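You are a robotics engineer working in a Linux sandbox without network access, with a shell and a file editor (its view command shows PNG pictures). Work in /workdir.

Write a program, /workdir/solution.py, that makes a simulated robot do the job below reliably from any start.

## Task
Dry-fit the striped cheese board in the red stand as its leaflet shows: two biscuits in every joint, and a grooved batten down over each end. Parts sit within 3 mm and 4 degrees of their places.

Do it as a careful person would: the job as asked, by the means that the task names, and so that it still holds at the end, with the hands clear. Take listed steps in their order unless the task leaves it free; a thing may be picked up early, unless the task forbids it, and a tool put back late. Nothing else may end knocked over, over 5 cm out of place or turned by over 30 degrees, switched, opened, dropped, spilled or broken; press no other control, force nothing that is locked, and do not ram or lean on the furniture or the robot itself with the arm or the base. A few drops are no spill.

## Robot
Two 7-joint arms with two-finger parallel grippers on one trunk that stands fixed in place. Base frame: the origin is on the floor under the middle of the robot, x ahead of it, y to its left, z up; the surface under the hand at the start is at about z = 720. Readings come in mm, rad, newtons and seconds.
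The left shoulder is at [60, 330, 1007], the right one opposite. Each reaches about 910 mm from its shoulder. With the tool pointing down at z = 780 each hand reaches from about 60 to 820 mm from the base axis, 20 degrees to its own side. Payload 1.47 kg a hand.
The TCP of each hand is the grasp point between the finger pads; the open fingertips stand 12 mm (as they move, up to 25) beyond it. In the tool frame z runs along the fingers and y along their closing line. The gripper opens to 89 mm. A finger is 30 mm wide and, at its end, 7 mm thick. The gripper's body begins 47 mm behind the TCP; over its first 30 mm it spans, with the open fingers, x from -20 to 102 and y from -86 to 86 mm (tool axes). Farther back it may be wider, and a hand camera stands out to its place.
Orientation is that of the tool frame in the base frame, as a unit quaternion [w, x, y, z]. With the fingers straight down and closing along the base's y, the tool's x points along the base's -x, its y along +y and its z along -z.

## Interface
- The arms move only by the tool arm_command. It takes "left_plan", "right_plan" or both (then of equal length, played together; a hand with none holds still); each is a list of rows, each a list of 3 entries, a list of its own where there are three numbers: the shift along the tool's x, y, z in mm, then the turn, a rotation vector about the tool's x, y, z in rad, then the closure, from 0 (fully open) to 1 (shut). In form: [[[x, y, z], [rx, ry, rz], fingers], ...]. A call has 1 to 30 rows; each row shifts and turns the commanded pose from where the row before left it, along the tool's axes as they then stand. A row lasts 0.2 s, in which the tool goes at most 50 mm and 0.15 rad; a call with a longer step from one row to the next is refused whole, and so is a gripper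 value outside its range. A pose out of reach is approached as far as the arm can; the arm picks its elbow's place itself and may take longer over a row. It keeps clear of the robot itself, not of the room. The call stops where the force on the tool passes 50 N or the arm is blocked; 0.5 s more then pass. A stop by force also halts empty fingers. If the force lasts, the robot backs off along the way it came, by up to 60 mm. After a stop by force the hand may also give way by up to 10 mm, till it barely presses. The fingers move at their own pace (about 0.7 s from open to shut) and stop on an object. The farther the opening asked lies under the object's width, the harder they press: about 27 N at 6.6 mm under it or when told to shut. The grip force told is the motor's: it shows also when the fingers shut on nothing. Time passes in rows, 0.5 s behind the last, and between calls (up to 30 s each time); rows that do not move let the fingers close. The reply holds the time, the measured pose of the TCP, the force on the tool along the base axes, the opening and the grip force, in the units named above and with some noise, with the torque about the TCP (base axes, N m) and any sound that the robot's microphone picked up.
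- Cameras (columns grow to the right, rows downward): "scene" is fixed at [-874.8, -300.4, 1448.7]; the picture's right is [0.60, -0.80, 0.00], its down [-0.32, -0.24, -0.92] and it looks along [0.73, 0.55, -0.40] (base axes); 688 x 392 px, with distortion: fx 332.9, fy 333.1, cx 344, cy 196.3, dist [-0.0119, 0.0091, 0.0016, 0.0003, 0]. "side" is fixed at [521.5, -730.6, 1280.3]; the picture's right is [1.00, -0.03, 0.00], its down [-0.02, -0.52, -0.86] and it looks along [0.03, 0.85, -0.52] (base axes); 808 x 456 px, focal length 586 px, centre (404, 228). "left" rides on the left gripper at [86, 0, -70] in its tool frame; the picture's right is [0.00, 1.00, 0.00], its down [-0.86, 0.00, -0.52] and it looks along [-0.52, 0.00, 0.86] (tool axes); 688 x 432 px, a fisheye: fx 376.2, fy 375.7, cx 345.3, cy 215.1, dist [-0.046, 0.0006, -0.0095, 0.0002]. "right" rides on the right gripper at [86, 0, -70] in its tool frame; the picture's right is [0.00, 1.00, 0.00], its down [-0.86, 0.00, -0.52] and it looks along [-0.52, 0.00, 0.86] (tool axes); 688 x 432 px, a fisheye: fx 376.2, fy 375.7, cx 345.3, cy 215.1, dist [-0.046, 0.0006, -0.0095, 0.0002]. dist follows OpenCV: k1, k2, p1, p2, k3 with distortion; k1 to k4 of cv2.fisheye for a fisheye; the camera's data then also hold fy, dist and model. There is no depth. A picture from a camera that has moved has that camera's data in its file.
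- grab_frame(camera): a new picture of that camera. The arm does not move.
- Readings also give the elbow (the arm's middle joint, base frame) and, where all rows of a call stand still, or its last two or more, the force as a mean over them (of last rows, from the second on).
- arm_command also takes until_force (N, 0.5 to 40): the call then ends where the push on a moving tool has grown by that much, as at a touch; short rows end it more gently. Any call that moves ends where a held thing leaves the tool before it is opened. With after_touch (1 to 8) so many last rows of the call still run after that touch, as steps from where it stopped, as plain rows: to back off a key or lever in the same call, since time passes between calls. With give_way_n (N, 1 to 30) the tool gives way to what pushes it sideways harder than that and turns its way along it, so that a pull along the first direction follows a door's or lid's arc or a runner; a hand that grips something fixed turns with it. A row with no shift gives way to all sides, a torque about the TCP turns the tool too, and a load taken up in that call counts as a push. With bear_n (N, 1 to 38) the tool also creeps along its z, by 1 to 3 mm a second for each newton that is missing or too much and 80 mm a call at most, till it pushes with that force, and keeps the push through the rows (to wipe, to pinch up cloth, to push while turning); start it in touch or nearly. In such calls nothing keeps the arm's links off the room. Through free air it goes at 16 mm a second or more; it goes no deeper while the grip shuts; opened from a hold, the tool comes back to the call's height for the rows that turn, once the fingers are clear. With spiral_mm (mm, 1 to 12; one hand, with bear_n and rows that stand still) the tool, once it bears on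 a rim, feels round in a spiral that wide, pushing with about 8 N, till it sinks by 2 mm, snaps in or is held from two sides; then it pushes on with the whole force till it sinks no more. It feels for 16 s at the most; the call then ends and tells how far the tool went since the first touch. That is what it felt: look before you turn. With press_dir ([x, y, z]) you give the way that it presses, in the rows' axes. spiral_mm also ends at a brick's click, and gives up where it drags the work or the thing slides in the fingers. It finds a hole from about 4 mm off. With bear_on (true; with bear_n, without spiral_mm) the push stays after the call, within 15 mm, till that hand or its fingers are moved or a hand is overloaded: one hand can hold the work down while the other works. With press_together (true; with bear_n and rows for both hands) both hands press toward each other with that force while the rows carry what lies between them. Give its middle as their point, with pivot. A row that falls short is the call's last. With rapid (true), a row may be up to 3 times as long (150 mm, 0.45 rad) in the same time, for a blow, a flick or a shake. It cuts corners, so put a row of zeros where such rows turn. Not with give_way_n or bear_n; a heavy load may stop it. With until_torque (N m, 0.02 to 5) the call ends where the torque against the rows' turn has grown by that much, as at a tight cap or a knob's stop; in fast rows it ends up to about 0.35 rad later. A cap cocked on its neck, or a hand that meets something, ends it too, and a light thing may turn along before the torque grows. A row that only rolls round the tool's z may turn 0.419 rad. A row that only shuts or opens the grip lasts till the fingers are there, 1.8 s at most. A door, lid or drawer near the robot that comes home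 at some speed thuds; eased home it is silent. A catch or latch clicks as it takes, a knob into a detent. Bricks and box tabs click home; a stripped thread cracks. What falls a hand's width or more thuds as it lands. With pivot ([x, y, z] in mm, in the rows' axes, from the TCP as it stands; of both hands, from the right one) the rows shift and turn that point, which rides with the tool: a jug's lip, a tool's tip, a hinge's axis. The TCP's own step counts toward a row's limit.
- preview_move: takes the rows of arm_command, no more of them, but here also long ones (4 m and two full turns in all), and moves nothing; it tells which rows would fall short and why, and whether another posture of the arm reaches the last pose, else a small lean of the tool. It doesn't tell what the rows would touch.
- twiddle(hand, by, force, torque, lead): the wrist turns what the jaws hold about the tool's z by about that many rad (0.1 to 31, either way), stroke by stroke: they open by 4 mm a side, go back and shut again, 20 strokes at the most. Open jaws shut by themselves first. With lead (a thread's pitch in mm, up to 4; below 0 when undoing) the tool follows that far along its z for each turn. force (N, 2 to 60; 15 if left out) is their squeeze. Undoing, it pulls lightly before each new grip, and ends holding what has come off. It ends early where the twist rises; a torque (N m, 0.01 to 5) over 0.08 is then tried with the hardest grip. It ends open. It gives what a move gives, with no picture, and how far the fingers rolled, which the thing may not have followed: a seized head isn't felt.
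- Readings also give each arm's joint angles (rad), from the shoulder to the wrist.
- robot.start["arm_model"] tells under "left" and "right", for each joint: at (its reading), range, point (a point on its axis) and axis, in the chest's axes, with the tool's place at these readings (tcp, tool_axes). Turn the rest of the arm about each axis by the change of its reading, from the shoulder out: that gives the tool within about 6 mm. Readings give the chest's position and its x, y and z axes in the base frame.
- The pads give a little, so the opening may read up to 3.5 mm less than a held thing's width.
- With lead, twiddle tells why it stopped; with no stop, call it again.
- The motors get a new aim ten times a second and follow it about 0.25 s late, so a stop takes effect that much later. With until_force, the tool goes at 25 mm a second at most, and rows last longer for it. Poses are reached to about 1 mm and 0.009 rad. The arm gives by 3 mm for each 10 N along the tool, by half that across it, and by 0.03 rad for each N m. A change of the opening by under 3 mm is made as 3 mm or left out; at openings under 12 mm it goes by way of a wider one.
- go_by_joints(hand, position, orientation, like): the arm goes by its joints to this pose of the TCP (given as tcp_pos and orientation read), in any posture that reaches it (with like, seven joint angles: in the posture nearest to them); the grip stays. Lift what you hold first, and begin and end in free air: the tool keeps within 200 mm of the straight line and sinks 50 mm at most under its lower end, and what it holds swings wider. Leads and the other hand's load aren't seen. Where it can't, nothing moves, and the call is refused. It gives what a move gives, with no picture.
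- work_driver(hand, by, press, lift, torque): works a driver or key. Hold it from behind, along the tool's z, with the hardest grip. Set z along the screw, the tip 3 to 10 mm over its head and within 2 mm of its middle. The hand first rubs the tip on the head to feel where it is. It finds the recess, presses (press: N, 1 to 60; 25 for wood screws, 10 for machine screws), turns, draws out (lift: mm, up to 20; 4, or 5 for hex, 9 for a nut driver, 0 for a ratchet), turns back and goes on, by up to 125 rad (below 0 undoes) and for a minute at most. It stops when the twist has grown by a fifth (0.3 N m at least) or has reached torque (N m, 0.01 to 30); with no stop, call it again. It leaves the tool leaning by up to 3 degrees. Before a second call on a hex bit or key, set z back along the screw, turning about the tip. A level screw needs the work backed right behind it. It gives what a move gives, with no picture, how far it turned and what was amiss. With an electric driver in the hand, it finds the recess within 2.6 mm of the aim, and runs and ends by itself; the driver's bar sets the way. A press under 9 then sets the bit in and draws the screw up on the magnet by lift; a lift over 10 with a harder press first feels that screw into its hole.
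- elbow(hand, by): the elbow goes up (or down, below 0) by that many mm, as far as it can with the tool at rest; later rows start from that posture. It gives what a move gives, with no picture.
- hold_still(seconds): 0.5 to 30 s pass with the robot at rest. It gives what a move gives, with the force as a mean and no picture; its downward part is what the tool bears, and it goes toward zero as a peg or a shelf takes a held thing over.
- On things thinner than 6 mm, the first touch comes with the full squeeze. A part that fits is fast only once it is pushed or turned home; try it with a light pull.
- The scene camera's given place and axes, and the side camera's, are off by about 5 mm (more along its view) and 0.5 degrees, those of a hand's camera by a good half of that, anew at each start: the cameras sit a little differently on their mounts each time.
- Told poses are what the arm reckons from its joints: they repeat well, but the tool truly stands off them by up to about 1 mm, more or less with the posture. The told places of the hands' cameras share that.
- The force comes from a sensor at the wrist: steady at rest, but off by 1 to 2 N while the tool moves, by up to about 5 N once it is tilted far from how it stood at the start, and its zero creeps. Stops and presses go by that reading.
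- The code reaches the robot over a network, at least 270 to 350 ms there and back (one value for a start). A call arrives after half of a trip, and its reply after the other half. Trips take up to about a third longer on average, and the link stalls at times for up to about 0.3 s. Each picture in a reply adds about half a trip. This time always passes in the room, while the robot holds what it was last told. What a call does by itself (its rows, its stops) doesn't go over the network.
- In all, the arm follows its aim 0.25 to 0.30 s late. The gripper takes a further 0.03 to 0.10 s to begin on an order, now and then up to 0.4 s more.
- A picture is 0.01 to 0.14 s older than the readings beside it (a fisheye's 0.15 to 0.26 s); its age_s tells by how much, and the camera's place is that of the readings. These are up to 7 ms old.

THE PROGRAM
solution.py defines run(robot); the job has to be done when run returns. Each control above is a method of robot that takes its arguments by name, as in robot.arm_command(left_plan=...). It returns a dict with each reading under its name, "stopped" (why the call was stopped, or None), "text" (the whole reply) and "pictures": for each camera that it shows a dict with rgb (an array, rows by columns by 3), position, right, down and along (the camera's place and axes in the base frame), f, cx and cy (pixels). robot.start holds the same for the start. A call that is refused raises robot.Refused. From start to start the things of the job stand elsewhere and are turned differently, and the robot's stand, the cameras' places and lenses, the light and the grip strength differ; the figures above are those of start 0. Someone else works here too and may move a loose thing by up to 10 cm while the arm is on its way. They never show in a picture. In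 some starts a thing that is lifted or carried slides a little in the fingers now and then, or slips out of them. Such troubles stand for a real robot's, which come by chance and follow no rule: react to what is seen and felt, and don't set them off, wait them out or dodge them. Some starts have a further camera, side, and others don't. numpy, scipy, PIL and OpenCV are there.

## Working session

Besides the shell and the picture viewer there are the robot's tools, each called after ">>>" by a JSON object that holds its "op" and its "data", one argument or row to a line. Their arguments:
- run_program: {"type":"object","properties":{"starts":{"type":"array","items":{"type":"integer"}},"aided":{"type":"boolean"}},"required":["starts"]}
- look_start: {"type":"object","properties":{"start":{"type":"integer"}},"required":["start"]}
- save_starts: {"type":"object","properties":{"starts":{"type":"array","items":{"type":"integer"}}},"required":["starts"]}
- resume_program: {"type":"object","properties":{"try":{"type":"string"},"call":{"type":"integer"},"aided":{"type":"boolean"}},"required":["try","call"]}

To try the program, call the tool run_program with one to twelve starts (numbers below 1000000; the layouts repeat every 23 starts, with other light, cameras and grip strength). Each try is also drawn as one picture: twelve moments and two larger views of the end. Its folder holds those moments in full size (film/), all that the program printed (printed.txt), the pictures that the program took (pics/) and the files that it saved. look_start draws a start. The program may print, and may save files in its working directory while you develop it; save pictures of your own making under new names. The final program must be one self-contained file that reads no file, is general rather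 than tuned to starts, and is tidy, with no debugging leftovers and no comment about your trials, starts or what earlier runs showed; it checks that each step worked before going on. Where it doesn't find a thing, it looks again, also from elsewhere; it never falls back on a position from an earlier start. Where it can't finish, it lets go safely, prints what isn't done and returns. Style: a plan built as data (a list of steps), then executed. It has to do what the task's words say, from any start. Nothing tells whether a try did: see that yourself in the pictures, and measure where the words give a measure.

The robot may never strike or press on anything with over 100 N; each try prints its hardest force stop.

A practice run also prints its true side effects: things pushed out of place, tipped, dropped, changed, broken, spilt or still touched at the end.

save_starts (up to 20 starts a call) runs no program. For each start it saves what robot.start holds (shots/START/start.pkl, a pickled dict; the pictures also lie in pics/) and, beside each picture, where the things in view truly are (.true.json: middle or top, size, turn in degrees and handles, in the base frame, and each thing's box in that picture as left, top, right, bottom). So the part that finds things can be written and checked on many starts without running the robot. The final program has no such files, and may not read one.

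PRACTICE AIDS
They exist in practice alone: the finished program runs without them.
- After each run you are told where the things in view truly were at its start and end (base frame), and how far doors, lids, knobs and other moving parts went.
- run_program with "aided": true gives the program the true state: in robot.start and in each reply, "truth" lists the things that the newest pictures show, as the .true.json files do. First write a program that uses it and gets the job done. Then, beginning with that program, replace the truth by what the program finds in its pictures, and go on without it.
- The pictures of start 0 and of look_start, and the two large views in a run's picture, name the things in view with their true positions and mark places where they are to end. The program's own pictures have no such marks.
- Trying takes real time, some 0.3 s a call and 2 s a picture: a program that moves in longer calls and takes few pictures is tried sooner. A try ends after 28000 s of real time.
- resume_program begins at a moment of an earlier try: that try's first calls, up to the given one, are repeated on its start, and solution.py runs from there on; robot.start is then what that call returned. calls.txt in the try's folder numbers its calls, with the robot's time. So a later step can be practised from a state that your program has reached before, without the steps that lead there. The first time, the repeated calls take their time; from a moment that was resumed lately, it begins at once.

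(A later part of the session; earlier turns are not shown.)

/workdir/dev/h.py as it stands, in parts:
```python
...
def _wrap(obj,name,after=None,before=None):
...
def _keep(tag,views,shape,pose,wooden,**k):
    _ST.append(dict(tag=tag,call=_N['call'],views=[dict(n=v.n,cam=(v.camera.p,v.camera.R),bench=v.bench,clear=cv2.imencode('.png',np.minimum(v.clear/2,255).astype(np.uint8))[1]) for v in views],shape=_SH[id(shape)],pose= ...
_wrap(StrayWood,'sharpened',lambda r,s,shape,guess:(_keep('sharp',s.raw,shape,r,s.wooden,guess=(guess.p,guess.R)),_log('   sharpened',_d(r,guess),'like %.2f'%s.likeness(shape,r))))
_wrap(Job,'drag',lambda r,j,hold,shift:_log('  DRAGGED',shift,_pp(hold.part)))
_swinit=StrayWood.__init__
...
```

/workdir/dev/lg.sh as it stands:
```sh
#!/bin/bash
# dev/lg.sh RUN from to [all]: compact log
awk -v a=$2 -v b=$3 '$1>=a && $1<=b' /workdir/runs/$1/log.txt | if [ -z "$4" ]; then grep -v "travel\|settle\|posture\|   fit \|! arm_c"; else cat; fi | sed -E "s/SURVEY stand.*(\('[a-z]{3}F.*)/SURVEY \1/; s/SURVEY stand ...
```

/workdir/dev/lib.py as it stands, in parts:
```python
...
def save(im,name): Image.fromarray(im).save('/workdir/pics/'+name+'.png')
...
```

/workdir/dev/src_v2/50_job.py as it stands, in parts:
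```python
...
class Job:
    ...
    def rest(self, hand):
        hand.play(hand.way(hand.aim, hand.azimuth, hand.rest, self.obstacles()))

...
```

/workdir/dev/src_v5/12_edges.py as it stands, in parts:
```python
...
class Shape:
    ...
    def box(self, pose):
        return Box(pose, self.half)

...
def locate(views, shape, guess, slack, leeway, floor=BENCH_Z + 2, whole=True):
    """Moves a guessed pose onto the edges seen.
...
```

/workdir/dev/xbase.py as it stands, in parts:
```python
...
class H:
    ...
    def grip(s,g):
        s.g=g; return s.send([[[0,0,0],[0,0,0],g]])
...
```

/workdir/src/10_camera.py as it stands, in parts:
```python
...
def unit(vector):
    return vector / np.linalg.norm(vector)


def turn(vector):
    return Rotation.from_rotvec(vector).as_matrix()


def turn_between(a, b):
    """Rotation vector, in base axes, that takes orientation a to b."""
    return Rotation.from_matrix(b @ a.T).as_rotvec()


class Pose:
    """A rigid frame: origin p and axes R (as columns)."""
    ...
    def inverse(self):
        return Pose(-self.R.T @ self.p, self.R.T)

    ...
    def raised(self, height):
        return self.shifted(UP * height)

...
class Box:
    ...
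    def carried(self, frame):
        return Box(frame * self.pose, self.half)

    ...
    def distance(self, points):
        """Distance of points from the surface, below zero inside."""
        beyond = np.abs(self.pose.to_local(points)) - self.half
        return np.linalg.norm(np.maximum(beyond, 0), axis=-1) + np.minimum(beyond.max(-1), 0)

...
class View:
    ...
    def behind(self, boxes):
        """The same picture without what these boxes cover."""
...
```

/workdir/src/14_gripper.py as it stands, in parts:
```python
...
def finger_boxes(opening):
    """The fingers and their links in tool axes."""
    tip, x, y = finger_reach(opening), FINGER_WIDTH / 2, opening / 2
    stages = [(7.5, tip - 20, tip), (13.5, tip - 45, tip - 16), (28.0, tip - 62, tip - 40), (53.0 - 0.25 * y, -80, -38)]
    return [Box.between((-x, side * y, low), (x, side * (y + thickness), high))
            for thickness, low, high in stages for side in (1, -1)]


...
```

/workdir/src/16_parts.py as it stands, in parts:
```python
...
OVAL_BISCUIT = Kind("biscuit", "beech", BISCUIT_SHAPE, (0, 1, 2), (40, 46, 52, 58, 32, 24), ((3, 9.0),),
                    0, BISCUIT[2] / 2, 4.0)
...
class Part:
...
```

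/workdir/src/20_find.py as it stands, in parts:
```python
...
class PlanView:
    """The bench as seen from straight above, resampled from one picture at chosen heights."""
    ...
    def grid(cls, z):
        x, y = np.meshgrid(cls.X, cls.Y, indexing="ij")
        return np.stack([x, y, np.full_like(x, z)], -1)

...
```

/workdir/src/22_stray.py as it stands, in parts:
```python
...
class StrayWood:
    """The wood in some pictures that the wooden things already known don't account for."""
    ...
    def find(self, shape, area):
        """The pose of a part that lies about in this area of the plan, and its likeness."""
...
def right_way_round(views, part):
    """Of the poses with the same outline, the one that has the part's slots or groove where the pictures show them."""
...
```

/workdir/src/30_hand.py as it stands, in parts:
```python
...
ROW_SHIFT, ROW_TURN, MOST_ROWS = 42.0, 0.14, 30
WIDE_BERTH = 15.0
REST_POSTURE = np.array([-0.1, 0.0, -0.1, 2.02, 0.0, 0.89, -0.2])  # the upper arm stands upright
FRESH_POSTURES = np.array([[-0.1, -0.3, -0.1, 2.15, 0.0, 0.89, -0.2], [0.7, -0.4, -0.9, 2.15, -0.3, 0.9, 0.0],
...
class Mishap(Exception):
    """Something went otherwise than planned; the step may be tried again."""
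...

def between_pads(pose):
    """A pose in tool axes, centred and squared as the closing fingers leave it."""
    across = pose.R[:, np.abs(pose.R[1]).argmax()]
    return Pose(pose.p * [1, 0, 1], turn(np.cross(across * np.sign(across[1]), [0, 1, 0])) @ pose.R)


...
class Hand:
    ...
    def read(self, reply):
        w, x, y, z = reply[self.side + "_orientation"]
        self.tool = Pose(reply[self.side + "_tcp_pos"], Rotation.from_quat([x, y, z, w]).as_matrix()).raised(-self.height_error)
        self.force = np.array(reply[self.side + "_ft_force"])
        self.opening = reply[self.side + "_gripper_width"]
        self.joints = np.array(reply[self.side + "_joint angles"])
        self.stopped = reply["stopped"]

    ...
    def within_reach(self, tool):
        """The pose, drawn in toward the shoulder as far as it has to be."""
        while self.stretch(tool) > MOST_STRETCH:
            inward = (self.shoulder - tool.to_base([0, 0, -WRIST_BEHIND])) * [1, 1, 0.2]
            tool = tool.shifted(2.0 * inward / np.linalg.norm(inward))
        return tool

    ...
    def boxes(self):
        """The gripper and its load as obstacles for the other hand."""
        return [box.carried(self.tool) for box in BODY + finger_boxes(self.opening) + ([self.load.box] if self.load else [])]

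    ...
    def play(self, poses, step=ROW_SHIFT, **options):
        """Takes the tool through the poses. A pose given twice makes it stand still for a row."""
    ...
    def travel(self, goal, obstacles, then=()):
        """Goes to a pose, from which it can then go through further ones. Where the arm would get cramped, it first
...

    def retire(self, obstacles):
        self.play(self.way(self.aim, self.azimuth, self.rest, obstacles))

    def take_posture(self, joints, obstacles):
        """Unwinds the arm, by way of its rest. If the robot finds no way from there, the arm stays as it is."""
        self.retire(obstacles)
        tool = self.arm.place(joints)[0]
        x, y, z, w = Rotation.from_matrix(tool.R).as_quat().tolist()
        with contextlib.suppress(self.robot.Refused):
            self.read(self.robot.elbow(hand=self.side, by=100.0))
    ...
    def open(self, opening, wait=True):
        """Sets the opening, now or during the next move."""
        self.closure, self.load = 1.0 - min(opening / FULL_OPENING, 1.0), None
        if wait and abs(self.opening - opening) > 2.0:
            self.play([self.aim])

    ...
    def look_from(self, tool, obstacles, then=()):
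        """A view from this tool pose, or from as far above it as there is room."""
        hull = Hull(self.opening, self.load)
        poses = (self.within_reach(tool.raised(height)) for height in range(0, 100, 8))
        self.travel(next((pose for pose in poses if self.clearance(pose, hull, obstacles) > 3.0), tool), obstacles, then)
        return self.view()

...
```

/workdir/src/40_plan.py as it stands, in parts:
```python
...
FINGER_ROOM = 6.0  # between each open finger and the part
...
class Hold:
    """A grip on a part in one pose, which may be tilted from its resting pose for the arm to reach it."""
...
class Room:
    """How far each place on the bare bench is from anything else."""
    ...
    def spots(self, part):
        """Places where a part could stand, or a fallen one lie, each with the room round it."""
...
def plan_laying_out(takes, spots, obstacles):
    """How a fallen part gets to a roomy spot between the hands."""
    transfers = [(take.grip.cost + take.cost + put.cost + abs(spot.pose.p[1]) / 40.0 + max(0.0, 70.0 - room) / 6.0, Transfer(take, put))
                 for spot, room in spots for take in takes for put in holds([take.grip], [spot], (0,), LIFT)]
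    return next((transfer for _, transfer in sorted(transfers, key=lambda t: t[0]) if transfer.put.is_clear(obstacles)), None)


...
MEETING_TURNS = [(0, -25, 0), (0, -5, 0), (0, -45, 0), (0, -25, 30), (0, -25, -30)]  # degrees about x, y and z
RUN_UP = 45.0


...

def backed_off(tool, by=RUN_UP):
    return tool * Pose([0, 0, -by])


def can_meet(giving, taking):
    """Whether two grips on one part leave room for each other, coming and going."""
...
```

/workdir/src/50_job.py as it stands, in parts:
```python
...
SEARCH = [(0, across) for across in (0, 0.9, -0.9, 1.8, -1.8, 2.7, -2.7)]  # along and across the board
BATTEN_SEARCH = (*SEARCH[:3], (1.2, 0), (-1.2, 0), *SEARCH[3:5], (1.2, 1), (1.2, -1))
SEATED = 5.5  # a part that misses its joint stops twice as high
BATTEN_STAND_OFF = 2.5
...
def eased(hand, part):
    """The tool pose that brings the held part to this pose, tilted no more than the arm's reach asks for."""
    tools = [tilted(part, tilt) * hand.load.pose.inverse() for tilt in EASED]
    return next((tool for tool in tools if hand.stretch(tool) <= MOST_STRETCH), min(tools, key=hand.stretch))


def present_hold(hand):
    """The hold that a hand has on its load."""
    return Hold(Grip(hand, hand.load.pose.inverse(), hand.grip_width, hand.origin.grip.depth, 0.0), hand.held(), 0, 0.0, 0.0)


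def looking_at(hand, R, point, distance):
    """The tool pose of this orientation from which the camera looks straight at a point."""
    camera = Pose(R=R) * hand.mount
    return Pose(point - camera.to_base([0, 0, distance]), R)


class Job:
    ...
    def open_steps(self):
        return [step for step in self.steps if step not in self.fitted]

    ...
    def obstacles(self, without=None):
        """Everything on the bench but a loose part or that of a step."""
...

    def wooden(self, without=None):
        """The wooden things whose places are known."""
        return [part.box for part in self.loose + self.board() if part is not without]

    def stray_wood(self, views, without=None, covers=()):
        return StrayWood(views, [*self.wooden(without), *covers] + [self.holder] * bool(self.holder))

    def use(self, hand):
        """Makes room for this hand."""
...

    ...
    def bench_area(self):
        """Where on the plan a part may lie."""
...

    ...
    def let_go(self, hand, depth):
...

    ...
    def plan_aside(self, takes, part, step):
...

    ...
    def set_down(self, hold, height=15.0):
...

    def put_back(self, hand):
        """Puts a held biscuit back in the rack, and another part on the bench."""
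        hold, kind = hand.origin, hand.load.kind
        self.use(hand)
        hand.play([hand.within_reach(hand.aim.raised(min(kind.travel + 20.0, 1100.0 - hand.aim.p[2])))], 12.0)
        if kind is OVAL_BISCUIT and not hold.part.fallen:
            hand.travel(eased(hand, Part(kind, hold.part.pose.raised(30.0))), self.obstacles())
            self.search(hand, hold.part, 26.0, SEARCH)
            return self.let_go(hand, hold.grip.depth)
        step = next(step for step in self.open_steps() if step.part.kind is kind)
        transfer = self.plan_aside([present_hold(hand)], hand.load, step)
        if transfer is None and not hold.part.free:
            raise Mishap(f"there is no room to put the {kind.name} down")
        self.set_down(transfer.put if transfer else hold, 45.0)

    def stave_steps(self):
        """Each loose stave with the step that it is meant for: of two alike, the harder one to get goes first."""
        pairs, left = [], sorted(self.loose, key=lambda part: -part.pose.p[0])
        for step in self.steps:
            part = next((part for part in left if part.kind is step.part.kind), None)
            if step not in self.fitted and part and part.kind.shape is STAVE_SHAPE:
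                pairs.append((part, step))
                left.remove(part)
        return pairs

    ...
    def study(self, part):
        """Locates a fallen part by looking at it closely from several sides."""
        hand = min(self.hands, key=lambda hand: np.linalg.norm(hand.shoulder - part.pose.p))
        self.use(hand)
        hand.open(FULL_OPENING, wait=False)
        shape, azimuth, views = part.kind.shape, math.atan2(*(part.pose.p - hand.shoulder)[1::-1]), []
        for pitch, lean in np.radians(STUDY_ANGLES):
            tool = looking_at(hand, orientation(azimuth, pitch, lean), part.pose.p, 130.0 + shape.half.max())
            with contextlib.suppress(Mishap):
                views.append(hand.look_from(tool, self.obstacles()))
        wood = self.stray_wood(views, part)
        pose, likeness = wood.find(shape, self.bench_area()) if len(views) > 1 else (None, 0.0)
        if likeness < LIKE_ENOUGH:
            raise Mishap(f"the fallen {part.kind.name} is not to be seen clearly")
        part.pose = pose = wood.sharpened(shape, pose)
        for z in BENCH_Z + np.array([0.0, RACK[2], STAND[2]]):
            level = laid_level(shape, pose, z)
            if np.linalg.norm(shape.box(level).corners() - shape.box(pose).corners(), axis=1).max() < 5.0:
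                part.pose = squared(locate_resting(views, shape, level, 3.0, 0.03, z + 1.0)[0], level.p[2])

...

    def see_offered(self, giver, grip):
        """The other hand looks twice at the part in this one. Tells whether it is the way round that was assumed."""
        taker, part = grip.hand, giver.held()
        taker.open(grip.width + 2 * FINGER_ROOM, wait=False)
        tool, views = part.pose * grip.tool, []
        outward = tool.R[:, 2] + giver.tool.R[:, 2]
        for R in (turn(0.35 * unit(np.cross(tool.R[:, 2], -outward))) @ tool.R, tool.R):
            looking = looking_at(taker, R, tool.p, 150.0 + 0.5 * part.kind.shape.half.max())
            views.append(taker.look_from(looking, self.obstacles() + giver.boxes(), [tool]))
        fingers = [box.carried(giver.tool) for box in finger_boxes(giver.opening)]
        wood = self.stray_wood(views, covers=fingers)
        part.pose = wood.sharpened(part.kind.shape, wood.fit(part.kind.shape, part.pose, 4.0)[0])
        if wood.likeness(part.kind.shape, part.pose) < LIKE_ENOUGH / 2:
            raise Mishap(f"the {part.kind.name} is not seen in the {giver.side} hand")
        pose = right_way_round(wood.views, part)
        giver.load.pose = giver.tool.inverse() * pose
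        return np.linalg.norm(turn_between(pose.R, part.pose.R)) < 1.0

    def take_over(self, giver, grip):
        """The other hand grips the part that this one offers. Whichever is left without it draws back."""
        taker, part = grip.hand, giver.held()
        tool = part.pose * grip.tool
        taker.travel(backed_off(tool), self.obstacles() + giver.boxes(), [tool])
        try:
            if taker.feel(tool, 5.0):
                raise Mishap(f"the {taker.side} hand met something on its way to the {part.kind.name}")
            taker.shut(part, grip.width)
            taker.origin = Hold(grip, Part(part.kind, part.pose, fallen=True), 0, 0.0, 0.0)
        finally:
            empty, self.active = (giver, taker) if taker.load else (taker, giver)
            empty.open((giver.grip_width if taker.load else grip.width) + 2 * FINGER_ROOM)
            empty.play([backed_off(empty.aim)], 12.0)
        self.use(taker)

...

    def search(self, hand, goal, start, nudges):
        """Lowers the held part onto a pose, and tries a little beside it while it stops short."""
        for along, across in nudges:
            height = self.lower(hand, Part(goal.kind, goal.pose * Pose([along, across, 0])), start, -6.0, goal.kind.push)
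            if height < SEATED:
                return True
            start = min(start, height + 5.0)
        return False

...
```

```bash
cd /workdir && python3 - <<'E'
import re
p='src/50_job.py'; s=open(p).read()
a=s.index("    def see_offered"); b=s.index("    def take_over")
s=s[:a]+'''    def see_offered(self, giver, grip):
        """The other hand looks twice at the part in this one. Tells whether it is the way round that was assumed."""
        taker, part, shape = grip.hand, giver.held(), giver.load.kind.shape
        taker.open(grip.width + 2 * FINGER_ROOM, wait=False)
        tool, views = part.pose * grip.tool, []
        for R in (turn(0.5 * unit(np.cross(giver.tool.R[:, 2], tool.R[:, 2]))) @ tool.R, tool.R):
            looking = looking_at(taker, R, tool.p, 150.0 + 0.5 * shape.half.max())
            view = taker.look_from(looking, self.obstacles() + giver.boxes(), [tool])
            views.append(view.behind([box.carried(giver.tool) for box in finger_boxes(giver.opening)]))
        part.pose, share = locate_offered(views, shape, part.pose, giver.tool)
        if share < 0.35:
            raise Mishap(f"the {part.kind.name} is not seen in the {giver.side} hand")
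        pose = right_way_round(views, part)
        giver.load.pose = giver.tool.inverse() * pose
        return np.linalg.norm(turn_between(pose.R, part.pose.R)) < 1.0

'''+s[b:]
s=s.replace("taker.origin = Hold(grip, Part(part.kind, part.pose, fallen=True), 0, 0.0, 0.0)","taker.origin = Hold(grip, Part(part.kind, Pose(), fallen=True), 0, 0.0, 0.0)")
a=s.index("    def put_back"); b=s.index("    def stave_steps")
s=s[:a]+'''    def put_back(self, hand):
        """Puts a held biscuit back in the rack if it came from there, and any other part on the bench."""
        hold, kind = hand.origin, hand.load.kind
        self.use(hand)
        hand.play([hand.within_reach(hand.aim.raised(min(kind.travel + 20.0, 1100.0 - hand.aim.p[2])))], 12.0)
        if kind is OVAL_BISCUIT and not hold.part.fallen:
            hand.travel(eased(hand, Part(kind, hold.part.pose.raised(30.0))), self.obstacles())
            self.search(hand, hold.part, 26.0, SEARCH, RACKED)
            return self.let_go(hand, hold.grip.depth)
        step, held = next(step for step in self.open_steps() if step.part.kind is kind), [present_hold(hand)]
        transfer = (kind is not OVAL_BISCUIT and self.plan_aside(held, hand.load, step)
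                    or plan_laying_out(held, Room(self.bare, self.obstacles()).spots(hold.part), self.obstacles()))
        if not (transfer or hold.part.free):
            raise Mishap(f"there is no room to put the {kind.name} down")
        self.set_down(transfer.put if transfer else hold, 45.0)

'''+s[b:]
s=s.replace("def search(self, hand, goal, start, nudges):","def search(self, hand, goal, start, nudges, seated=SEATED):").replace("if height < SEATED:","if height < seated:")
s=s.replace("SEATED = 5.5  # a part that misses its joint stops twice as high","SEATED, RACKED = 5.5, 3.0  # a part that misses its joint, or its slot in the rack, stops twice as high")
s=s.replace('''        pose, likeness = wood.find(shape, self.bench_area()) if len(views) > 1 else (None, 0.0)
''','''        near = part.box.distance(PlanView.grid(part.pose.p[2])) < 60.0
        pose, likeness = wood.find(shape, self.bench_area() & near) if len(views) > 1 else (None, 0.0)
''')
s=s.replace('''    def stray_wood(self, views, without=None, covers=()):
        return StrayWood(views, [*self.wooden(without), *covers] + [self.holder] * bool(self.holder))''','''    def stray_wood(self, views, without=None):
        return StrayWood(views, self.wooden(without) + [self.holder] * bool(self.holder))''')
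open(p,'w').write(s)

p='src/12_edges.py'; s=open(p).read()
s=s.rstrip('\n')+'''


def locate_offered(views, shape, expected, tool):
    """Locates a thing in the other hand, whose tool is at this pose."""
    across = np.abs(tool.R[:, 1] @ expected.R) > 0.7
    slack = np.where(across, 3.0, np.clip(shape.half / 4, 5.0, 20.0))
    return locate(views, shape, expected, [*slack, 0, 0, 0], [2, 2, 2, 0.03, 0.03, 0.03])


'''
open(p,'w').write(s)

p='src/30_hand.py'; s=open(p).read()
s=s.replace('''    def retire(self, obstacles):
        self.play(self.way(self.aim, self.azimuth, self.rest, obstacles))
''','''    def retire(self, obstacles):
        """Goes to its rest. Where it is hemmed in, it first backs out."""
        try:
            way = self.way(self.aim, self.azimuth, self.rest, obstacles)
        except Mishap:
            self.play([self.within_reach(backed_off(self.aim))], 12.0)
            way = self.way(self.aim, self.azimuth, self.rest, obstacles)
        self.play(way)
''')
s=s.replace('''WIDE_BERTH = 15.0
''','''WIDE_BERTH, RUN_UP = 15.0, 45.0
''').replace('''def between_pads(pose):''','''def backed_off(tool, by=RUN_UP):
    return tool * Pose([0, 0, -by])


def between_pads(pose):''')
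open(p,'w').write(s)
p='src/40_plan.py'; s=open(p).read()
s=s.replace("RUN_UP = 45.0\n","").replace('''def backed_off(tool, by=RUN_UP):
    return tool * Pose([0, 0, -by])


''','')
open(p,'w').write(s)

p='dev/h.py'; s=open(p).read()
s=s.replace("_wrap(Job,'drag'","_wrap(globals(),'locate_offered',lambda r,views,shape,exp,tool:_keep('offer',views,shape,r[0],[],guess=(exp.p,exp.R),tool=(tool.p,tool.R),q=r[1]))\n_wrap(Job,'drag'",1)
open(p,'w').write(s)
E
cat > dev/cfg.py <<'E'

_PROB=lambda i,kind:1.0 if i in (0,1,3) else 0.0
_ROWS=(5,16); _LAST=4; _SEED=0
E
dev/build.sh dev/h.py dev/inj.py dev/cfg.py && echo ok
```

```text
ok
```

>>> {"op": "run_program", "data": {
  "starts": [1,4,6],
  "aided": true
}}

```text
start 1: the program ran to its end; ended at 663 s after 279 calls; force stops 0; side effects: none; picture: runs/021_start1/film.png
truly, at the start (base frame, mm): tongued walnut stave middle [799.0, 2.0, 737.0], turned 96.0 degrees; tongued maple stave middle [618.0, 210.0, 737.0], turned 177.0 degrees; tongued cherry stave middle [594.0, -41.0, 737.0], turned -108.0 degrees; tongued maple stave middle [505.0, -53.0, 737.0], turned -95.0 degrees; tongued walnut stave middle [764.0, 288.0, 737.0], turned 12.0 degrees; oval beech biscuit middle [549.0, -246.0, 737.0], turned -90.0 degrees; oval beech biscuit middle [593.0, -246.0, 737.0], turned -90.0 degrees; oval beech biscuit middle [637.0, -246.0, 737.0], turned -90.0 degrees; oval beech biscuit middle [681.0, -246.0, 737.0], turned -90.0 degrees; oval beech biscuit middle [549.0, -334.0, 737.0], turned -90.0 degrees; oval beech biscuit middle [593.0, -334.0, 737.0], turned -90.0 degrees; oval beech biscuit middle [637.0, -334.0, 737.0], turned -90.0 degrees; oval beech biscuit middle [681.0, -334.0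, 737.0], turned -90.0 degrees; grooved oak batten middle [730.0, -360.0, 811.0], turned -90.0 degrees; grooved oak batten middle [800.0, -360.0, 811.0], turned -90.0 degrees; brown mailer left inner wall middle [625.0, -654.0, 721.0], turned to 0.0 degrees (shut 90.0, open 0.0)
truly, at the end (base frame, mm): tongued walnut stave middle [660.0, -47.0, 729.0], turned 88.0 degrees; tongued maple stave middle [618.0, 210.0, 737.0], turned 177.0 degrees; tongued cherry stave middle [594.0, -41.0, 737.0], turned -108.0 degrees; tongued maple stave middle [505.0, -53.0, 737.0], turned -95.0 degrees; tongued walnut stave middle [764.0, 288.0, 737.0], turned 12.0 degrees; oval beech biscuit middle [549.0, -246.0, 737.0], turned -90.0 degrees; oval beech biscuit middle [593.0, -246.0, 737.0], turned -90.0 degrees; oval beech biscuit middle [637.0, -246.0, 737.0], turned -90.0 degrees; oval beech biscuit middle [681.0, -246.0, 737.0], turned -90.0 degrees; oval beech biscuit middle [549.0, -334.0, 737.0], turned -90.0 degrees; oval beech biscuit middle [593.0, -334.0, 737.0], turned -90.0 degrees; oval beech biscuit middle [637.0, -334.0, 737.0], turned -90.0 degrees; oval beech biscuit middle [681.0, -334.0, 737.0], turned -90.0 degrees; grooved oak batten middle [730.0, -360.0, 811.0], turned -90.0 degrees; grooved oak batten middle [800.0, -360.0, 811.0], turned -90.0 degrees; brown mailer left inner wall middle [625.0, -654.0, 721.0], turned to 0.0 degrees (shut 90.0, open 0.0)
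truly, parts that move: brown mailer left inner wall turns from 90 (shut) to 0 (open) degrees: 0 at the start, 0 to 0 on the way, 0 at the end
fit stave 1, the slotted walnut stave: the slotted walnut stave has left the left hand
fit stave 1, the slotted walnut stave: the right hand met something on its way down to the slotted walnut stav
fit stave 1, the slotted walnut stave: the right hand met something on its way down to the slotted walnut stav
fit stave 1, the slotted walnut stave: the right hand met something on its way down to the slotted walnut stav
fit stave 1, the slotted walnut stave: the right hand met something on its way down to the slotted walnut stav
fit stave 1, the slotted walnut stave: the right hand met something on its way down to the slotted walnut stav
fit stave 1, the slotted walnut stave: the right hand met something on its way down to the slotted walnut stav
fit stave 1, the slotted walnut stave: the right hand met something on its way down to the slotted walnut stav
Not done: fit stave 1, the slotted walnut stave; fit left biscuit of joint 1; fit right biscuit of joint 1; fi
calls 279 t 663.1

start 4: the program ran to its end; ended at 987 s after 414 calls; force stops 0; side effects: none; picture: runs/021_start4/film.png
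truly, at the start (base frame, mm): tongued walnut stave middle [576.0, 293.0, 737.0], turned 123.0 degrees; tongued maple stave middle [741.0, 461.0, 737.0], turned 11.0 degrees; tongued cherry stave middle [770.0, 293.0, 737.0], turned -24.0 degrees; tongued maple stave middle [572.0, 70.0, 737.0], turned -64.0 degrees; tongued walnut stave middle [685.0, 407.0, 737.0], turned 0.0 degrees; oval beech biscuit middle [549.0, -96.0, 737.0], turned -90.0 degrees; oval beech biscuit middle [593.0, -96.0, 737.0], turned -90.0 degrees; oval beech biscuit middle [637.0, -96.0, 737.0], turned -90.0 degrees; oval beech biscuit middle [681.0, -96.0, 737.0], turned -90.0 degrees; oval beech biscuit middle [549.0, -184.0, 737.0], turned -90.0 degrees; oval beech biscuit middle [593.0, -184.0, 737.0], turned -90.0 degrees; oval beech biscuit middle [637.0, -184.0, 737.0], turned -90.0 degrees; oval beech biscuit middle [681.0, -184.0, 737.0], turned -90.0 degrees; grooved oak batten middle [730.0, -210.0, 811.0], turned -90.0 degrees; grooved oak batten middle [800.0, -210.0, 811.0], turned -90.0 degrees; brown mailer left inner wall middle [625.0, -504.0, 721.0], turned to 0.0 degrees (shut 90.0, open 0.0)
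truly, at the end (base frame, mm): tongued walnut stave middle [725.0, 100.0, 745.0], turned 90.0 degrees; tongued maple stave middle [741.0, 461.0, 737.0], turned 11.0 degrees; tongued cherry stave middle [770.0, 293.0, 737.0], turned -24.0 degrees; tongued maple stave middle [572.0, 70.0, 737.0], turned -64.0 degrees; tongued walnut stave middle [686.0, 407.0, 737.0], turned 0.0 degrees; oval beech biscuit middle [549.0, -96.0, 737.0], turned -90.0 degrees; oval beech biscuit middle [593.0, -96.0, 737.0], turned -90.0 degrees; oval beech biscuit middle [637.0, -96.0, 737.0], turned -90.0 degrees; oval beech biscuit middle [681.0, -96.0, 737.0], turned -90.0 degrees; oval beech biscuit middle [549.0, -184.0, 737.0], turned -90.0 degrees; oval beech biscuit middle [593.0, -184.0, 737.0], turned -90.0 degrees; oval beech biscuit middle [637.0, -184.0, 737.0], turned -90.0 degrees; oval beech biscuit middle [541.0, 10.0, 722.0], turned -66.0 degrees; grooved oak batten middle [730.0, -210.0, 811.0], turned -90.0 degrees; grooved oak batten middle [800.0, -210.0, 811.0], turned -90.0 degrees; brown mailer left inner wall middle [625.0, -504.0, 721.0], turned to 0.0 degrees (shut 90.0, open 0.0)
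truly, parts that move: brown mailer left inner wall turns from 90 (shut) to 0 (open) degrees: 0 at the start, 0 to 0 on the way, 0 at the end
fit stave 1, the slotted walnut stave: the slotted walnut stave is not where it was seen
fit stave 1, the slotted walnut stave: the slotted walnut stave has left the left hand
fit left biscuit of joint 1: the biscuit has left the left hand
fit left biscuit of joint 1: the biscuit is not seen in the right hand
fit left biscuit of joint 1: the biscuit is not seen in the right hand
fit left biscuit of joint 1: the biscuit has left the right hand
fit left biscuit of joint 1: the biscuit is not seen in the right hand
fit left biscuit of joint 1: the biscuit is not seen in the right hand
fit left biscuit of joint 1: the biscuit is not seen in the right hand
fit left biscuit of joint 1: the biscuit is not seen in the right hand
Not done: fit left biscuit of joint 1; fit right biscuit of joint 1; fit stave 2, the maple stave; fit left bi
calls 414 t 986.7

start 6: the program ran to its end; ended at 1608 s after 689 calls; force stops 0; side effects: none; picture: runs/021_start6/film.png
truly, at the start (base frame, mm): tongued walnut stave middle [706.0, 269.0, 737.0], turned -3.0 degrees; tongued maple stave middle [603.0, 357.0, 737.0], turned -3.0 degrees; tongued cherry stave middle [807.0, 41.0, 737.0], turned 102.0 degrees; tongued maple stave middle [632.0, 137.0, 737.0], turned 71.0 degrees; tongued walnut stave middle [685.0, 313.0, 737.0], turned 3.0 degrees; oval beech biscuit middle [549.0, -196.0, 737.0], turned -90.0 degrees; oval beech biscuit middle [593.0, -196.0, 737.0], turned -90.0 degrees; oval beech biscuit middle [637.0, -196.0, 737.0], turned -90.0 degrees; oval beech biscuit middle [681.0, -196.0, 737.0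], turned -90.0 degrees; oval beech biscuit middle [549.0, -284.0, 737.0], turned -90.0 degrees; oval beech biscuit middle [593.0, -284.0, 737.0], turned -90.0 degrees; oval beech biscuit middle [637.0, -284.0, 737.0], turned -90.0 degrees; oval beech biscuit middle [681.0, -284.0, 737.0], turned -90.0 degrees; grooved oak batten middle [730.0, -310.0, 811.0], turned -90.0 degrees; grooved oak batten middle [800.0, -310.0, 811.0], turned -90.0 degrees; brown mailer left inner wall middle [625.0, -604.0, 721.0], turned to 0.0 degrees (shut 90.0, open 0.0)
truly, at the end (base frame, mm): tongued walnut stave middle [725.0, -1.0, 745.0], turned 90.0 degrees; tongued maple stave middle [603.0, 357.0, 737.0], turned -3.0 degrees; tongued cherry stave middle [807.0, 41.0, 737.0], turned 102.0 degrees; tongued maple stave middle [632.0, 137.0, 737.0], turned 71.0 degrees; tongued walnut stave middle [685.0, 314.0, 737.0], turned 3.0 degrees; oval beech biscuit middle [549.0, -196.0, 737.0], turned -90.0 degrees; oval beech biscuit middle [593.0, -196.0, 737.0], turned -90.0 degrees; oval beech biscuit middle [637.0, -196.0, 737.0], turned -90.0 degrees; oval beech biscuit middle [725.0, 48.0, 762.0], turned 90.0 degrees; oval beech biscuit middle [549.0, -284.0, 737.0], turned -90.0 degrees; oval beech biscuit middle [593.0, -284.0, 737.0], turned -90.0 degrees; oval beech biscuit middle [637.0, -284.0, 737.0], turned -90.0 degrees; oval beech biscuit middle [753.0, -213.0, 722.0], turned -97.0 degrees; grooved oak batten middle [730.0, -310.0, 811.0], turned -90.0 degrees; grooved oak batten middle [800.0, -310.0, 811.0], turned -90.0 degrees; brown mailer left inner wall middle [625.0, -604.0, 721.0], turned to 0.0 degrees (shut 90.0, open 0.0)
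truly, parts that move: brown mailer left inner wall turns from 90 (shut) to 0 (open) degrees: 0 at the start, 0 to 0 on the way, 0 at the end
fit stave 1, the slotted walnut stave: the slotted walnut stave has left the left hand
fit left biscuit of joint 1: the biscuit has left the right hand
fit left biscuit of joint 1: the biscuit is not seen in the right hand
fit left biscuit of joint 1: the biscuit is not seen in the right hand
fit left biscuit of joint 1: the biscuit is not seen in the right hand
fit right biscuit of joint 1: the biscuit has left the right hand
fit right biscuit of joint 1: no hand can pick the fallen biscuit up
fit right biscuit of joint 1: the right hand did not get the biscuit (opening 0.0)
fit right biscuit of joint 1: the right hand has no clear way
fit right biscuit of joint 1: the right hand has no clear way
fit right biscuit of joint 1: the right hand has no clear way
fit right biscuit of joint 1: the right hand has no clear way
fit right biscuit of joint 1: the right hand has no clear way
Not done: fit right biscuit of joint 1; fit stave 2, the maple stave; fit left biscuit of joint 2; fit right b
calls 689 t 1607.5
```

```bash
cd /workdir && W=150 dev/lg.sh 021_start1 27 75 ; echo; W=150 dev/lg.sh 021_start4 95 235 | grep -v "find\|sharp\|STEP\|SURVEY\|feel"; echo;  W=150 dev/lg.sh 021_start6 25 700 | grep -v "find\|sharp\|STEP\|SURVEY\|feel"
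```

```text
 27 65.3 INJECTED slotted walnut stave [680.7, -33.5, 800.7]
 28 70.0 MISHAP in play the slotted walnut stave has left the left hand
 28 70.0 RECOVER left [680.7 -33.5 799.5] az-90 pi0 le38 w 0.0
 49 110.6 find stave [660.6 -46.4 729.6] like 1.33
 49 110.6 SURVEY ('sloF', [661.0, -46.0, 730.0], 88)]
 49 110.6 STEP stave 1, the slotted walnut stave
 58 133.3 find stave [660.2 -47.7 729.5] like 1.56
 58 133.3 sharpened d[ 1. -1.2 -0.2] r[-29. -1. -2.] like 1.45
 58 133.3 STUDIED slotted [659.9 -46.7 729. ] up[-0.0, 1.0, 0.0] yaw88 TRUE[660 -47 729] err[-0.1 0.3 0. ] yaw88.0 tilt90
 59 140.6 take slotted walnut stave [659.9 -46.7 729. ] yaw 88.3 right tilt 0
 60 143.5 feel True [0.3 0.2 7.4] f [0.1 0. 0.3] w 45.8
 60 143.5 MISHAP in take the right hand met something on its way down to the slotted walnut stave
 60 143.5 RECOVER right [ 658.4 -110.2 755.2] az88 pi0 le0 w 45.8

 95 218.8 aim [ 0.3 0.7 -0. ] 1
 97 224.1 lower -> 0.2
 101 228.7 check [-0.4 -0.4 0. ]
 109 246.2 take biscuit [ 680.7 -183.5 737.3] yaw -90.0 left tilt 0
 111 249.8 shut w 4.0 f [-0.8 0.3 0.3] err [ 0.1 -0.4 0.3]
 113 251.4 INJECTED biscuit [704.9, 16.7, 826.3]
 114 254.8 MISHAP in play the biscuit has left the left hand
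 114 254.8 RECOVER left [704.9 16.7 826.2] az-90 pi0 le52 w 0.0
 144 313.0 STUDIED biscuit [688.6 -96.3 737.5] up[0.1, -0.44, -0.89] yaw88 TRUE[691 -96 743] err[-2.4 -0.3 -5.5] yaw-89.0 tilt0
 145 317.8 take biscuit [688.6 -96.3 737.5] yaw 88.8 right tilt 0
 147 322.7 shut w 55.6 f [0.9 0.2 2.7] err [ 0.3 -0.4 2.3]
 153 339.9 MISHAP in see_offered the biscuit is not seen in the right hand
 153 339.9 RECOVER right [555.8 -26.3 871.5] az-112 pi-3 le-71 w 55.6
 153 339.9 PUTBACK
 159 360.4 SETDOWN biscuit [540.6 10.4 731.5] up[0.0, -0.0, -1.0] yaw119 TRUE[549 -96 737] err[ -8.4 106.4 -5.5] yaw-90.0 tilt0
 191 424.1 STUDIED biscuit [532.3 4. 722. ] up[0.0, 1.0, 0.0] yaw114 TRUE[532 4 722] err[0.3 0. 0. ] yaw-65.0 tilt90
 193 434.7 take biscuit [532.3 4. 722. ] yaw 114.9 right tilt 0
 195 439.9 shut w 56.0 f [-0.1 -0.2 5.3] err [0.3 1. 3. ]
 201 453.6 MISHAP in see_offered the biscuit is not seen in the right hand
 201 453.6 RECOVER right [556.7 -18.2 874.1] az-117 pi-5 le-50 w 56.0
 201 453.6 PUTBACK
 204 464.4 MISHAP in play the biscuit has left the right hand
 204 464.4 RECOVER right [539.7 10.5 787.3] az25 pi0 le0 w 21.2

 25 62.0 MISHAP in play the slotted walnut stave has left the left hand
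 25 62.0 RECOVER left [685.7 165.8 828.7] az-39 pi0 le38 w 0.0
 60 135.9 STUDIED slotted [711.9 245.6 729. ] up[-0.0, 1.0, -0.0] yaw159 TRUE[712 244 729] err[-0.1 1.6 0. ] yaw-20.0 tilt90
 61 141.7 take slotted walnut stave [711.9 245.6 729. ] yaw 159.7 left tilt 0
 63 145.6 shut w 33.9 f [-0.1 0.4 -0.3] err [0.1 0.2 0.1]
 77 182.7 OFFERED True slotted [576.7 7.2 877.3] up[0.73, 0.64, 0.25] yaw-9 TRUE[576 7 878] err[ 0.7 0.2 -0.7] yaw171.0 tilt76
 80 189.4 shut w 17.9 f [-0.6 -1. 0.5] err [-0.1 0.4 -0.1]
 84 200.5 TAKEN OVER
 88 215.5 aim [-2. 1.1 -0. ] -4
 92 224.1 lower -> -1.7
 96 228.7 check [-1. -0.3 -0. ]
 100 237.2 take biscuit [ 681. -195.3 737.3] yaw -90.6 right tilt 0
 102 240.8 shut w 3.9 f [0.4 0.9 0.9] err [ 0.2 -0.2 1.3]
 104 242.3 INJECTED biscuit [708.7, -107.6, 832.4]
 105 249.1 MISHAP in play the biscuit has left the right hand
 105 249.1 RECOVER right [ 708.7 -107.6 831.9] az20 pi0 le40 w 0.0
 137 310.6 STUDIED biscuit [ 719.5 -120.4 751.5] up[0.0, 0.0, -1.0] yaw176 TRUE[ 720 -120 751] err[-0.5 -0.4 0.5] yaw-3.0 tilt0
 138 317.6 take biscuit [ 719.5 -120.4 751.5] yaw 177.0 right tilt 0
 140 322.2 shut w 55.8 f [0. 0. 0.] err [-0.2 -0.2 -0.1]
 145 331.9 SETDOWN biscuit [590. -50.3 731.5] up[-0.0, 0.0, -1.0] yaw176 TRUE[ 593 -196 737] err[ -3. 145.7 -5.5] yaw-90.0 tilt0
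 153 344.5 STUDIED biscuit [589.5 -50. 731.5] up[-0.0, 0.0, -1.0] yaw177 TRUE[590 -50 731] err[-0.5 0. 0.5] yaw-3.0 tilt0
 157 357.0 take biscuit [589.5 -50. 731.5] yaw 177.1 right tilt 0
 159 361.5 shut w 56.2 f [-0.9 -0.6 0.4] err [0.1 0.5 0.8]
 166 386.4 MISHAP in see_offered the biscuit is not seen in the right hand
 166 386.4 RECOVER right [553.8 -24.2 872.8] az-113 pi-20 le-62 w 56.2
 166 386.4 PUTBACK
 173 413.0 SETDOWN biscuit [589.8 -50.6 731.5] up[0.0, -0.0, -1.0] yaw176 TRUE[ 593 -196 737] err[ -3.2 145.4 -5.5] yaw-90.0 tilt0
 207 481.7 STUDIED biscuit [589.4 -50.5 731.5] up[0.0, 0.0, -1.0] yaw176 TRUE[590 -50 731] err[-0.6 -0.5 0.5] yaw-3.0 tilt0
 211 495.4 take biscuit [589.4 -50.5 731.5] yaw 176.9 right tilt 0
 213 500.0 shut w 56.2 f [-0.5 -0.3 0.6] err [-0.1 0. 0.8]
 220 524.7 MISHAP in see_offered the biscuit is not seen in the right hand
 220 524.7 RECOVER right [554.2 -24.5 873.5] az-113 pi-20 le-63 w 56.2
 220 524.7 PUTBACK
 227 551.6 SETDOWN biscuit [589.6 -49.9 731.5] up[0.0, -0.0, -1.0] yaw176 TRUE[ 593 -196 737] err[ -3.4 146.1 -5.5] yaw-90.0 tilt0
 261 622.2 STUDIED biscuit [589.3 -49.9 731.5] up[0.0, 0.0, -1.0] yaw176 TRUE[589 -49 731] err[ 0.3 -0.9 0.5] yaw-3.0 tilt0
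 265 635.6 take biscuit [589.3 -49.9 731.5] yaw 176.9 right tilt 0
 267 640.1 shut w 56.2 f [-0.8 -0.5 0.6] err [0.2 0.4 1.1]
 274 664.5 MISHAP in see_offered the biscuit is not seen in the right hand
 274 664.5 RECOVER right [553.6 -24.1 873. ] az-113 pi-20 le-62 w 56.2
 274 664.5 PUTBACK
 281 691.6 SETDOWN biscuit [589.4 -49.8 731.5] up[0.0, 0.0, -1.0] yaw176 TRUE[ 593 -196 737] err[ -3.6 146.2 -5.5] yaw-90.0 tilt0
 315 760.2 STUDIED biscuit [589. -49.5 731.5] up[-0.0, -0.0, -1.0] yaw177 TRUE[589 -49 731] err[ 0. -0.5 0.5] yaw-3.0 tilt0
 319 773.7 take biscuit [589. -49.5 731.5] yaw 177.1 right tilt 0
 321 778.3 shut w 56.2 f [-0.8 -0.6 0.7] err [0.2 0.3 0.9]
 328 803.2 OFFERED True biscuit [561.9 -7.6 873.4] up[-0.34, -0.89, 0.31] yaw-21 TRUE[562 -5 874] err[-0.1 -2.6 -0.6] yaw157.0 tilt106
 331 810.7 shut w 3.9 f [1. 1.9 0. ] err [-0.9 0.4 2.1]
 335 822.8 TAKEN OVER
 337 828.5 aim [-0.9 -0.3 0. ] -0
 340 835.5 lower -> -3.2
 344 840.3 check [0.2 0.7 0. ]
 349 850.3 take biscuit [ 681. -283. 737.3] yaw -90.3 right tilt 0
 351 853.9 shut w 3.9 f [0.5 0.3 0.6] err [-0.5 -1.1 -0.2]
 352 855.6 MISHAP in play the biscuit has left the right hand
 352 855.6 RECOVER right [ 680.7 -271.4 803. ] az-91 pi0 le40 w 0.0
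 387 929.9 STUDIED biscuit [ 700.5 -260.1 730.3] up[-0.2, 0.73, -0.65] yaw73 TRUE[ 701 -260 730] err[-0.5 -0.1 0.3] yaw-107.0 tilt126
 392 943.1 DRAGGED [53.4 38.8 0. ] biscuit [ 752.7 -220.9 730.3] up[-0.2, 0.73, -0.65] yaw73 TRUE[ 701 -260 730] err[51.7 39.1 0.3] yaw-107.0 tilt126
 398 954.3 STUDIED biscuit [ 701.2 -258.6 727.9] up[-0.24, -0.97, -0.09] yaw76 TRUE[ 701 -260 730] err[ 0.2 1.4 -2.1] yaw-106.0 tilt127
 403 969.8 DRAGGED [52.2 58. 0. ] biscuit [ 752.8 -200.3 727.9] up[-0.24, -0.97, -0.09] yaw76 TRUE[ 701 -260 730] err[51.8 59.7 -2.1] yaw-106.0 tilt12
 412 987.7 STUDIED biscuit [ 698.9 -259.1 725.5] up[-0.18, -0.97, 0.15] yaw73 TRUE[ 701 -260 730] err[-2.1 0.9 -4.5] yaw-106.0 tilt127
 417 1001.8 DRAGGED [56.2 62.4 0. ] biscuit [ 754.1 -196.6 725.5] up[-0.18, -0.97, 0.15] yaw73 TRUE[ 701 -260 730] err[53.1 63.4 -4.5] yaw-106.0 tilt1
 423 1010.0 STUDIED biscuit [ 699.6 -258. 725.9] up[-0.05, -0.86, 0.5] yaw77 TRUE[ 700 -259 730] err[-0.4 1. -4.1] yaw-105.0 tilt129
 428 1025.1 DRAGGED [53.4 38.8 0. ] biscuit [ 752.3 -219.1 725.9] up[-0.05, -0.86, 0.5] yaw77 TRUE[ 700 -259 730] err[52.3 39.9 -4.1] yaw-105.0 tilt12
 434 1034.8 STUDIED biscuit [ 701. -258.9 730.6] up[-0.21, -0.94, 0.26] yaw76 TRUE[ 701 -259 730] err[-0. 0.1 0.6] yaw-104.0 tilt128
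 439 1051.0 DRAGGED [52.2 58. 0. ] biscuit [ 753.5 -201.3 730.6] up[-0.21, -0.94, 0.26] yaw76 TRUE[ 701 -259 730] err[52.5 57.7 0.6] yaw-104.0 tilt128
 439 1051.0 MISHAP in retrieve no hand can pick the fallen biscuit up
 439 1051.0 RECOVER right [ 743. -200.4 793.4] az0 pi0 le50 w 0.0
 473 1124.8 STUDIED biscuit [ 700.8 -259. 728.6] up[-0.15, 0.73, -0.67] yaw77 TRUE[ 701 -259 729] err[-0.2 0. -0.4] yaw-103.0 tilt128
 478 1138.0 DRAGGED [53.4 38.8 0. ] biscuit [ 753.1 -220.2 728.6] up[-0.15, 0.73, -0.67] yaw77 TRUE[ 701 -259 729] err[52.1 38.8 -0.4] yaw-103.0 tilt1
 484 1149.2 STUDIED biscuit [ 699.8 -257.3 724.9] up[-0.23, 0.97, -0.11] yaw78 TRUE[ 701 -259 729] err[-1.2 1.7 -4.1] yaw-102.0 tilt128
 489 1164.0 DRAGGED [53.4 38.8 0. ] biscuit [ 752.4 -218.6 724.9] up[-0.23, 0.97, -0.11] yaw78 TRUE[ 701 -259 729] err[51.4 40.4 -4.1] yaw-102.0 tilt1
 498 1183.2 STUDIED biscuit [ 701.6 -258.6 730. ] up[-0.24, 0.92, -0.32] yaw80 TRUE[ 702 -259 729] err[-0.4 0.4 1. ] yaw-101.0 tilt128
 503 1199.1 DRAGGED [52.2 58. 0. ] biscuit [ 752.9 -200.3 730. ] up[-0.24, 0.92, -0.32] yaw80 TRUE[ 702 -259 729] err[50.9 58.7 1. ] yaw-101.0 tilt128
 512 1217.8 STUDIED biscuit [ 702.3 -256.4 728.8] up[-0.2, -0.97, -0.12] yaw83 TRUE[ 701 -258 729] err[ 1.3 1.6 -0.2] yaw-100.0 tilt129
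 517 1234.1 DRAGGED [52.2 58. 0. ] biscuit [ 753.1 -198.7 728.8] up[-0.2, -0.97, -0.12] yaw83 TRUE[ 701 -258 729] err[52.1 59.3 -0.2] yaw-100.0 tilt12
 523 1243.9 STUDIED biscuit [ 703. -256.3 734.1] up[-0.28, -0.95, 0.14] yaw83 TRUE[ 702 -257 729] err[1. 0.7 5.1] yaw-99.0 tilt129
 524 1251.6 take biscuit [ 703. -256.3 734.1] yaw 83.9 right tilt 0
 526 1255.7 MISHAP in shut the right hand did not get the biscuit (opening 0.0)
 526 1255.7 RECOVER right [ 704.5 -260.7 756.5] az82 pi8 le-15 w 0.0
 560 1331.5 STUDIED biscuit [ 711.6 -257.3 722. ] up[0.0, 1.0, -0.0] yaw79 TRUE[ 712 -258 722] err[-0.4 0.7 0. ] yaw-101.0 tilt90
 560 1331.5 RECOVER right [ 667.7 -238.5 784. ] az6 pi-26 le35 w 88.9
 591 1395.7 STUDIED biscuit [ 711.6 -257.3 722. ] up[0.0, 1.0, -0.0] yaw79 TRUE[ 712 -258 722] err[-0.4 0.7 0. ] yaw-101.0 tilt90
 596 1408.8 DRAGGED [44.2 49. 0. ] biscuit [ 754.4 -208.6 722. ] up[0.0, 1.0, -0.0] yaw79 TRUE[ 712 -258 722] err[42.4 49.4 0. ] yaw-101.0 tilt90
 602 1418.6 STUDIED biscuit [ 752.7 -212.6 722. ] up[-0.0, 1.0, 0.0] yaw83 TRUE[ 753 -213 722] err[-0.3 0.4 0. ] yaw-97.0 tilt90
 602 1418.6 RECOVER right [ 707.9 -192.4 772.9] az10 pi-26 le35 w 88.9
 630 1478.9 STUDIED biscuit [ 752.8 -212.4 722. ] up[-0.0, 1.0, 0.0] yaw83 TRUE[ 753 -213 722] err[-0.2 0.6 0. ] yaw-97.0 tilt90
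 630 1478.9 RECOVER right [ 709.1 -196.3 774.7] az10 pi-26 le35 w 88.9
 658 1539.2 STUDIED biscuit [ 752.6 -212.3 722. ] up[0.0, 1.0, 0.0] yaw83 TRUE[ 753 -213 722] err[-0.4 0.7 0. ] yaw-97.0 tilt90
 658 1539.2 RECOVER right [ 707.8 -196.4 775.8] az9 pi-26 le35 w 88.9
 686 1599.4 STUDIED biscuit [ 752.5 -212.3 722. ] up[-0.0, 1.0, 0.0] yaw83 TRUE[ 753 -213 722] err[-0.5 0.7 0. ] yaw-97.0 tilt90
```

```bash
cd /workdir && S=3 W=330 H=300 python3 dev/st.py 021_start6 398 423 523 && cp pics/a.png pics/b.png && S=3 W=330 H=300 python3 dev/st.py 021_start4 144 && python3 -c "
from PIL import Image; import numpy as np
a=np.array(Image.open('pics/a.png'));b=np.array(Image.open('pics/b.png'));w=max(a.shape[1],b.shape[1])
Image.fromarray(np.vstack([np.pad(x,((0,0),(0,w-x.shape[1]),(0,0))) for x in (b,a)])).save('pics/a.png')"; W=150 dev/lg.sh 021_start6 387 403 all | grep "feel\|travel"
```

```text
 388 934.0 travel right [ 691.1 -259.7 795.7] az0 pi0 le50 miss 1.0 q [ 0.4 0.7 -0.3 2.2 0. -0.6 0.2]
 389 937.1 feel True [0.6 0.1 7.2] f [1.8 0.5 0.6] w 0.0
 391 941.7 feel False [-1.2 0.4 0.2] f [0.5 0.1 0. ] w 0.0
 393 946.2 travel right [ 694.9 -226.9 761.5] az9 pi0 le55 miss 2.4 q [ 0.3 0.9 -0.2 2.1 -0.1 -0.8 0.2]
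 394 946.2 MISHAP in travel the right hand has no clear way
 395 950.8 travel right [ 728.4 -222.1 878.7] az9 pi0 le15 miss 1.8 q [ 0. 0.6 0.2 1.5 -0.2 0.7 0.1]
 397 954.3 travel right [ 706.4 -204. 781.4] az9 pi-26 le35 miss 1.6 q [ 0.6 0.7 -0.4 1.8 -1.2 0.2 1.2]
 399 960.3 travel right [ 690.8 -258.4 791.4] az0 pi0 le50 miss 1.8 q [ 0.9 1. -1. 2.1 -0.6 -0.7 1.2]
 400 963.3 feel True [-0.9 0.1 10.8] f [ 1.4 -0.2 0.5] w 0.0
 402 968.3 feel False [-0.6 0.3 0. ] f [ 0. -0.2 0. ] w 0.0
```

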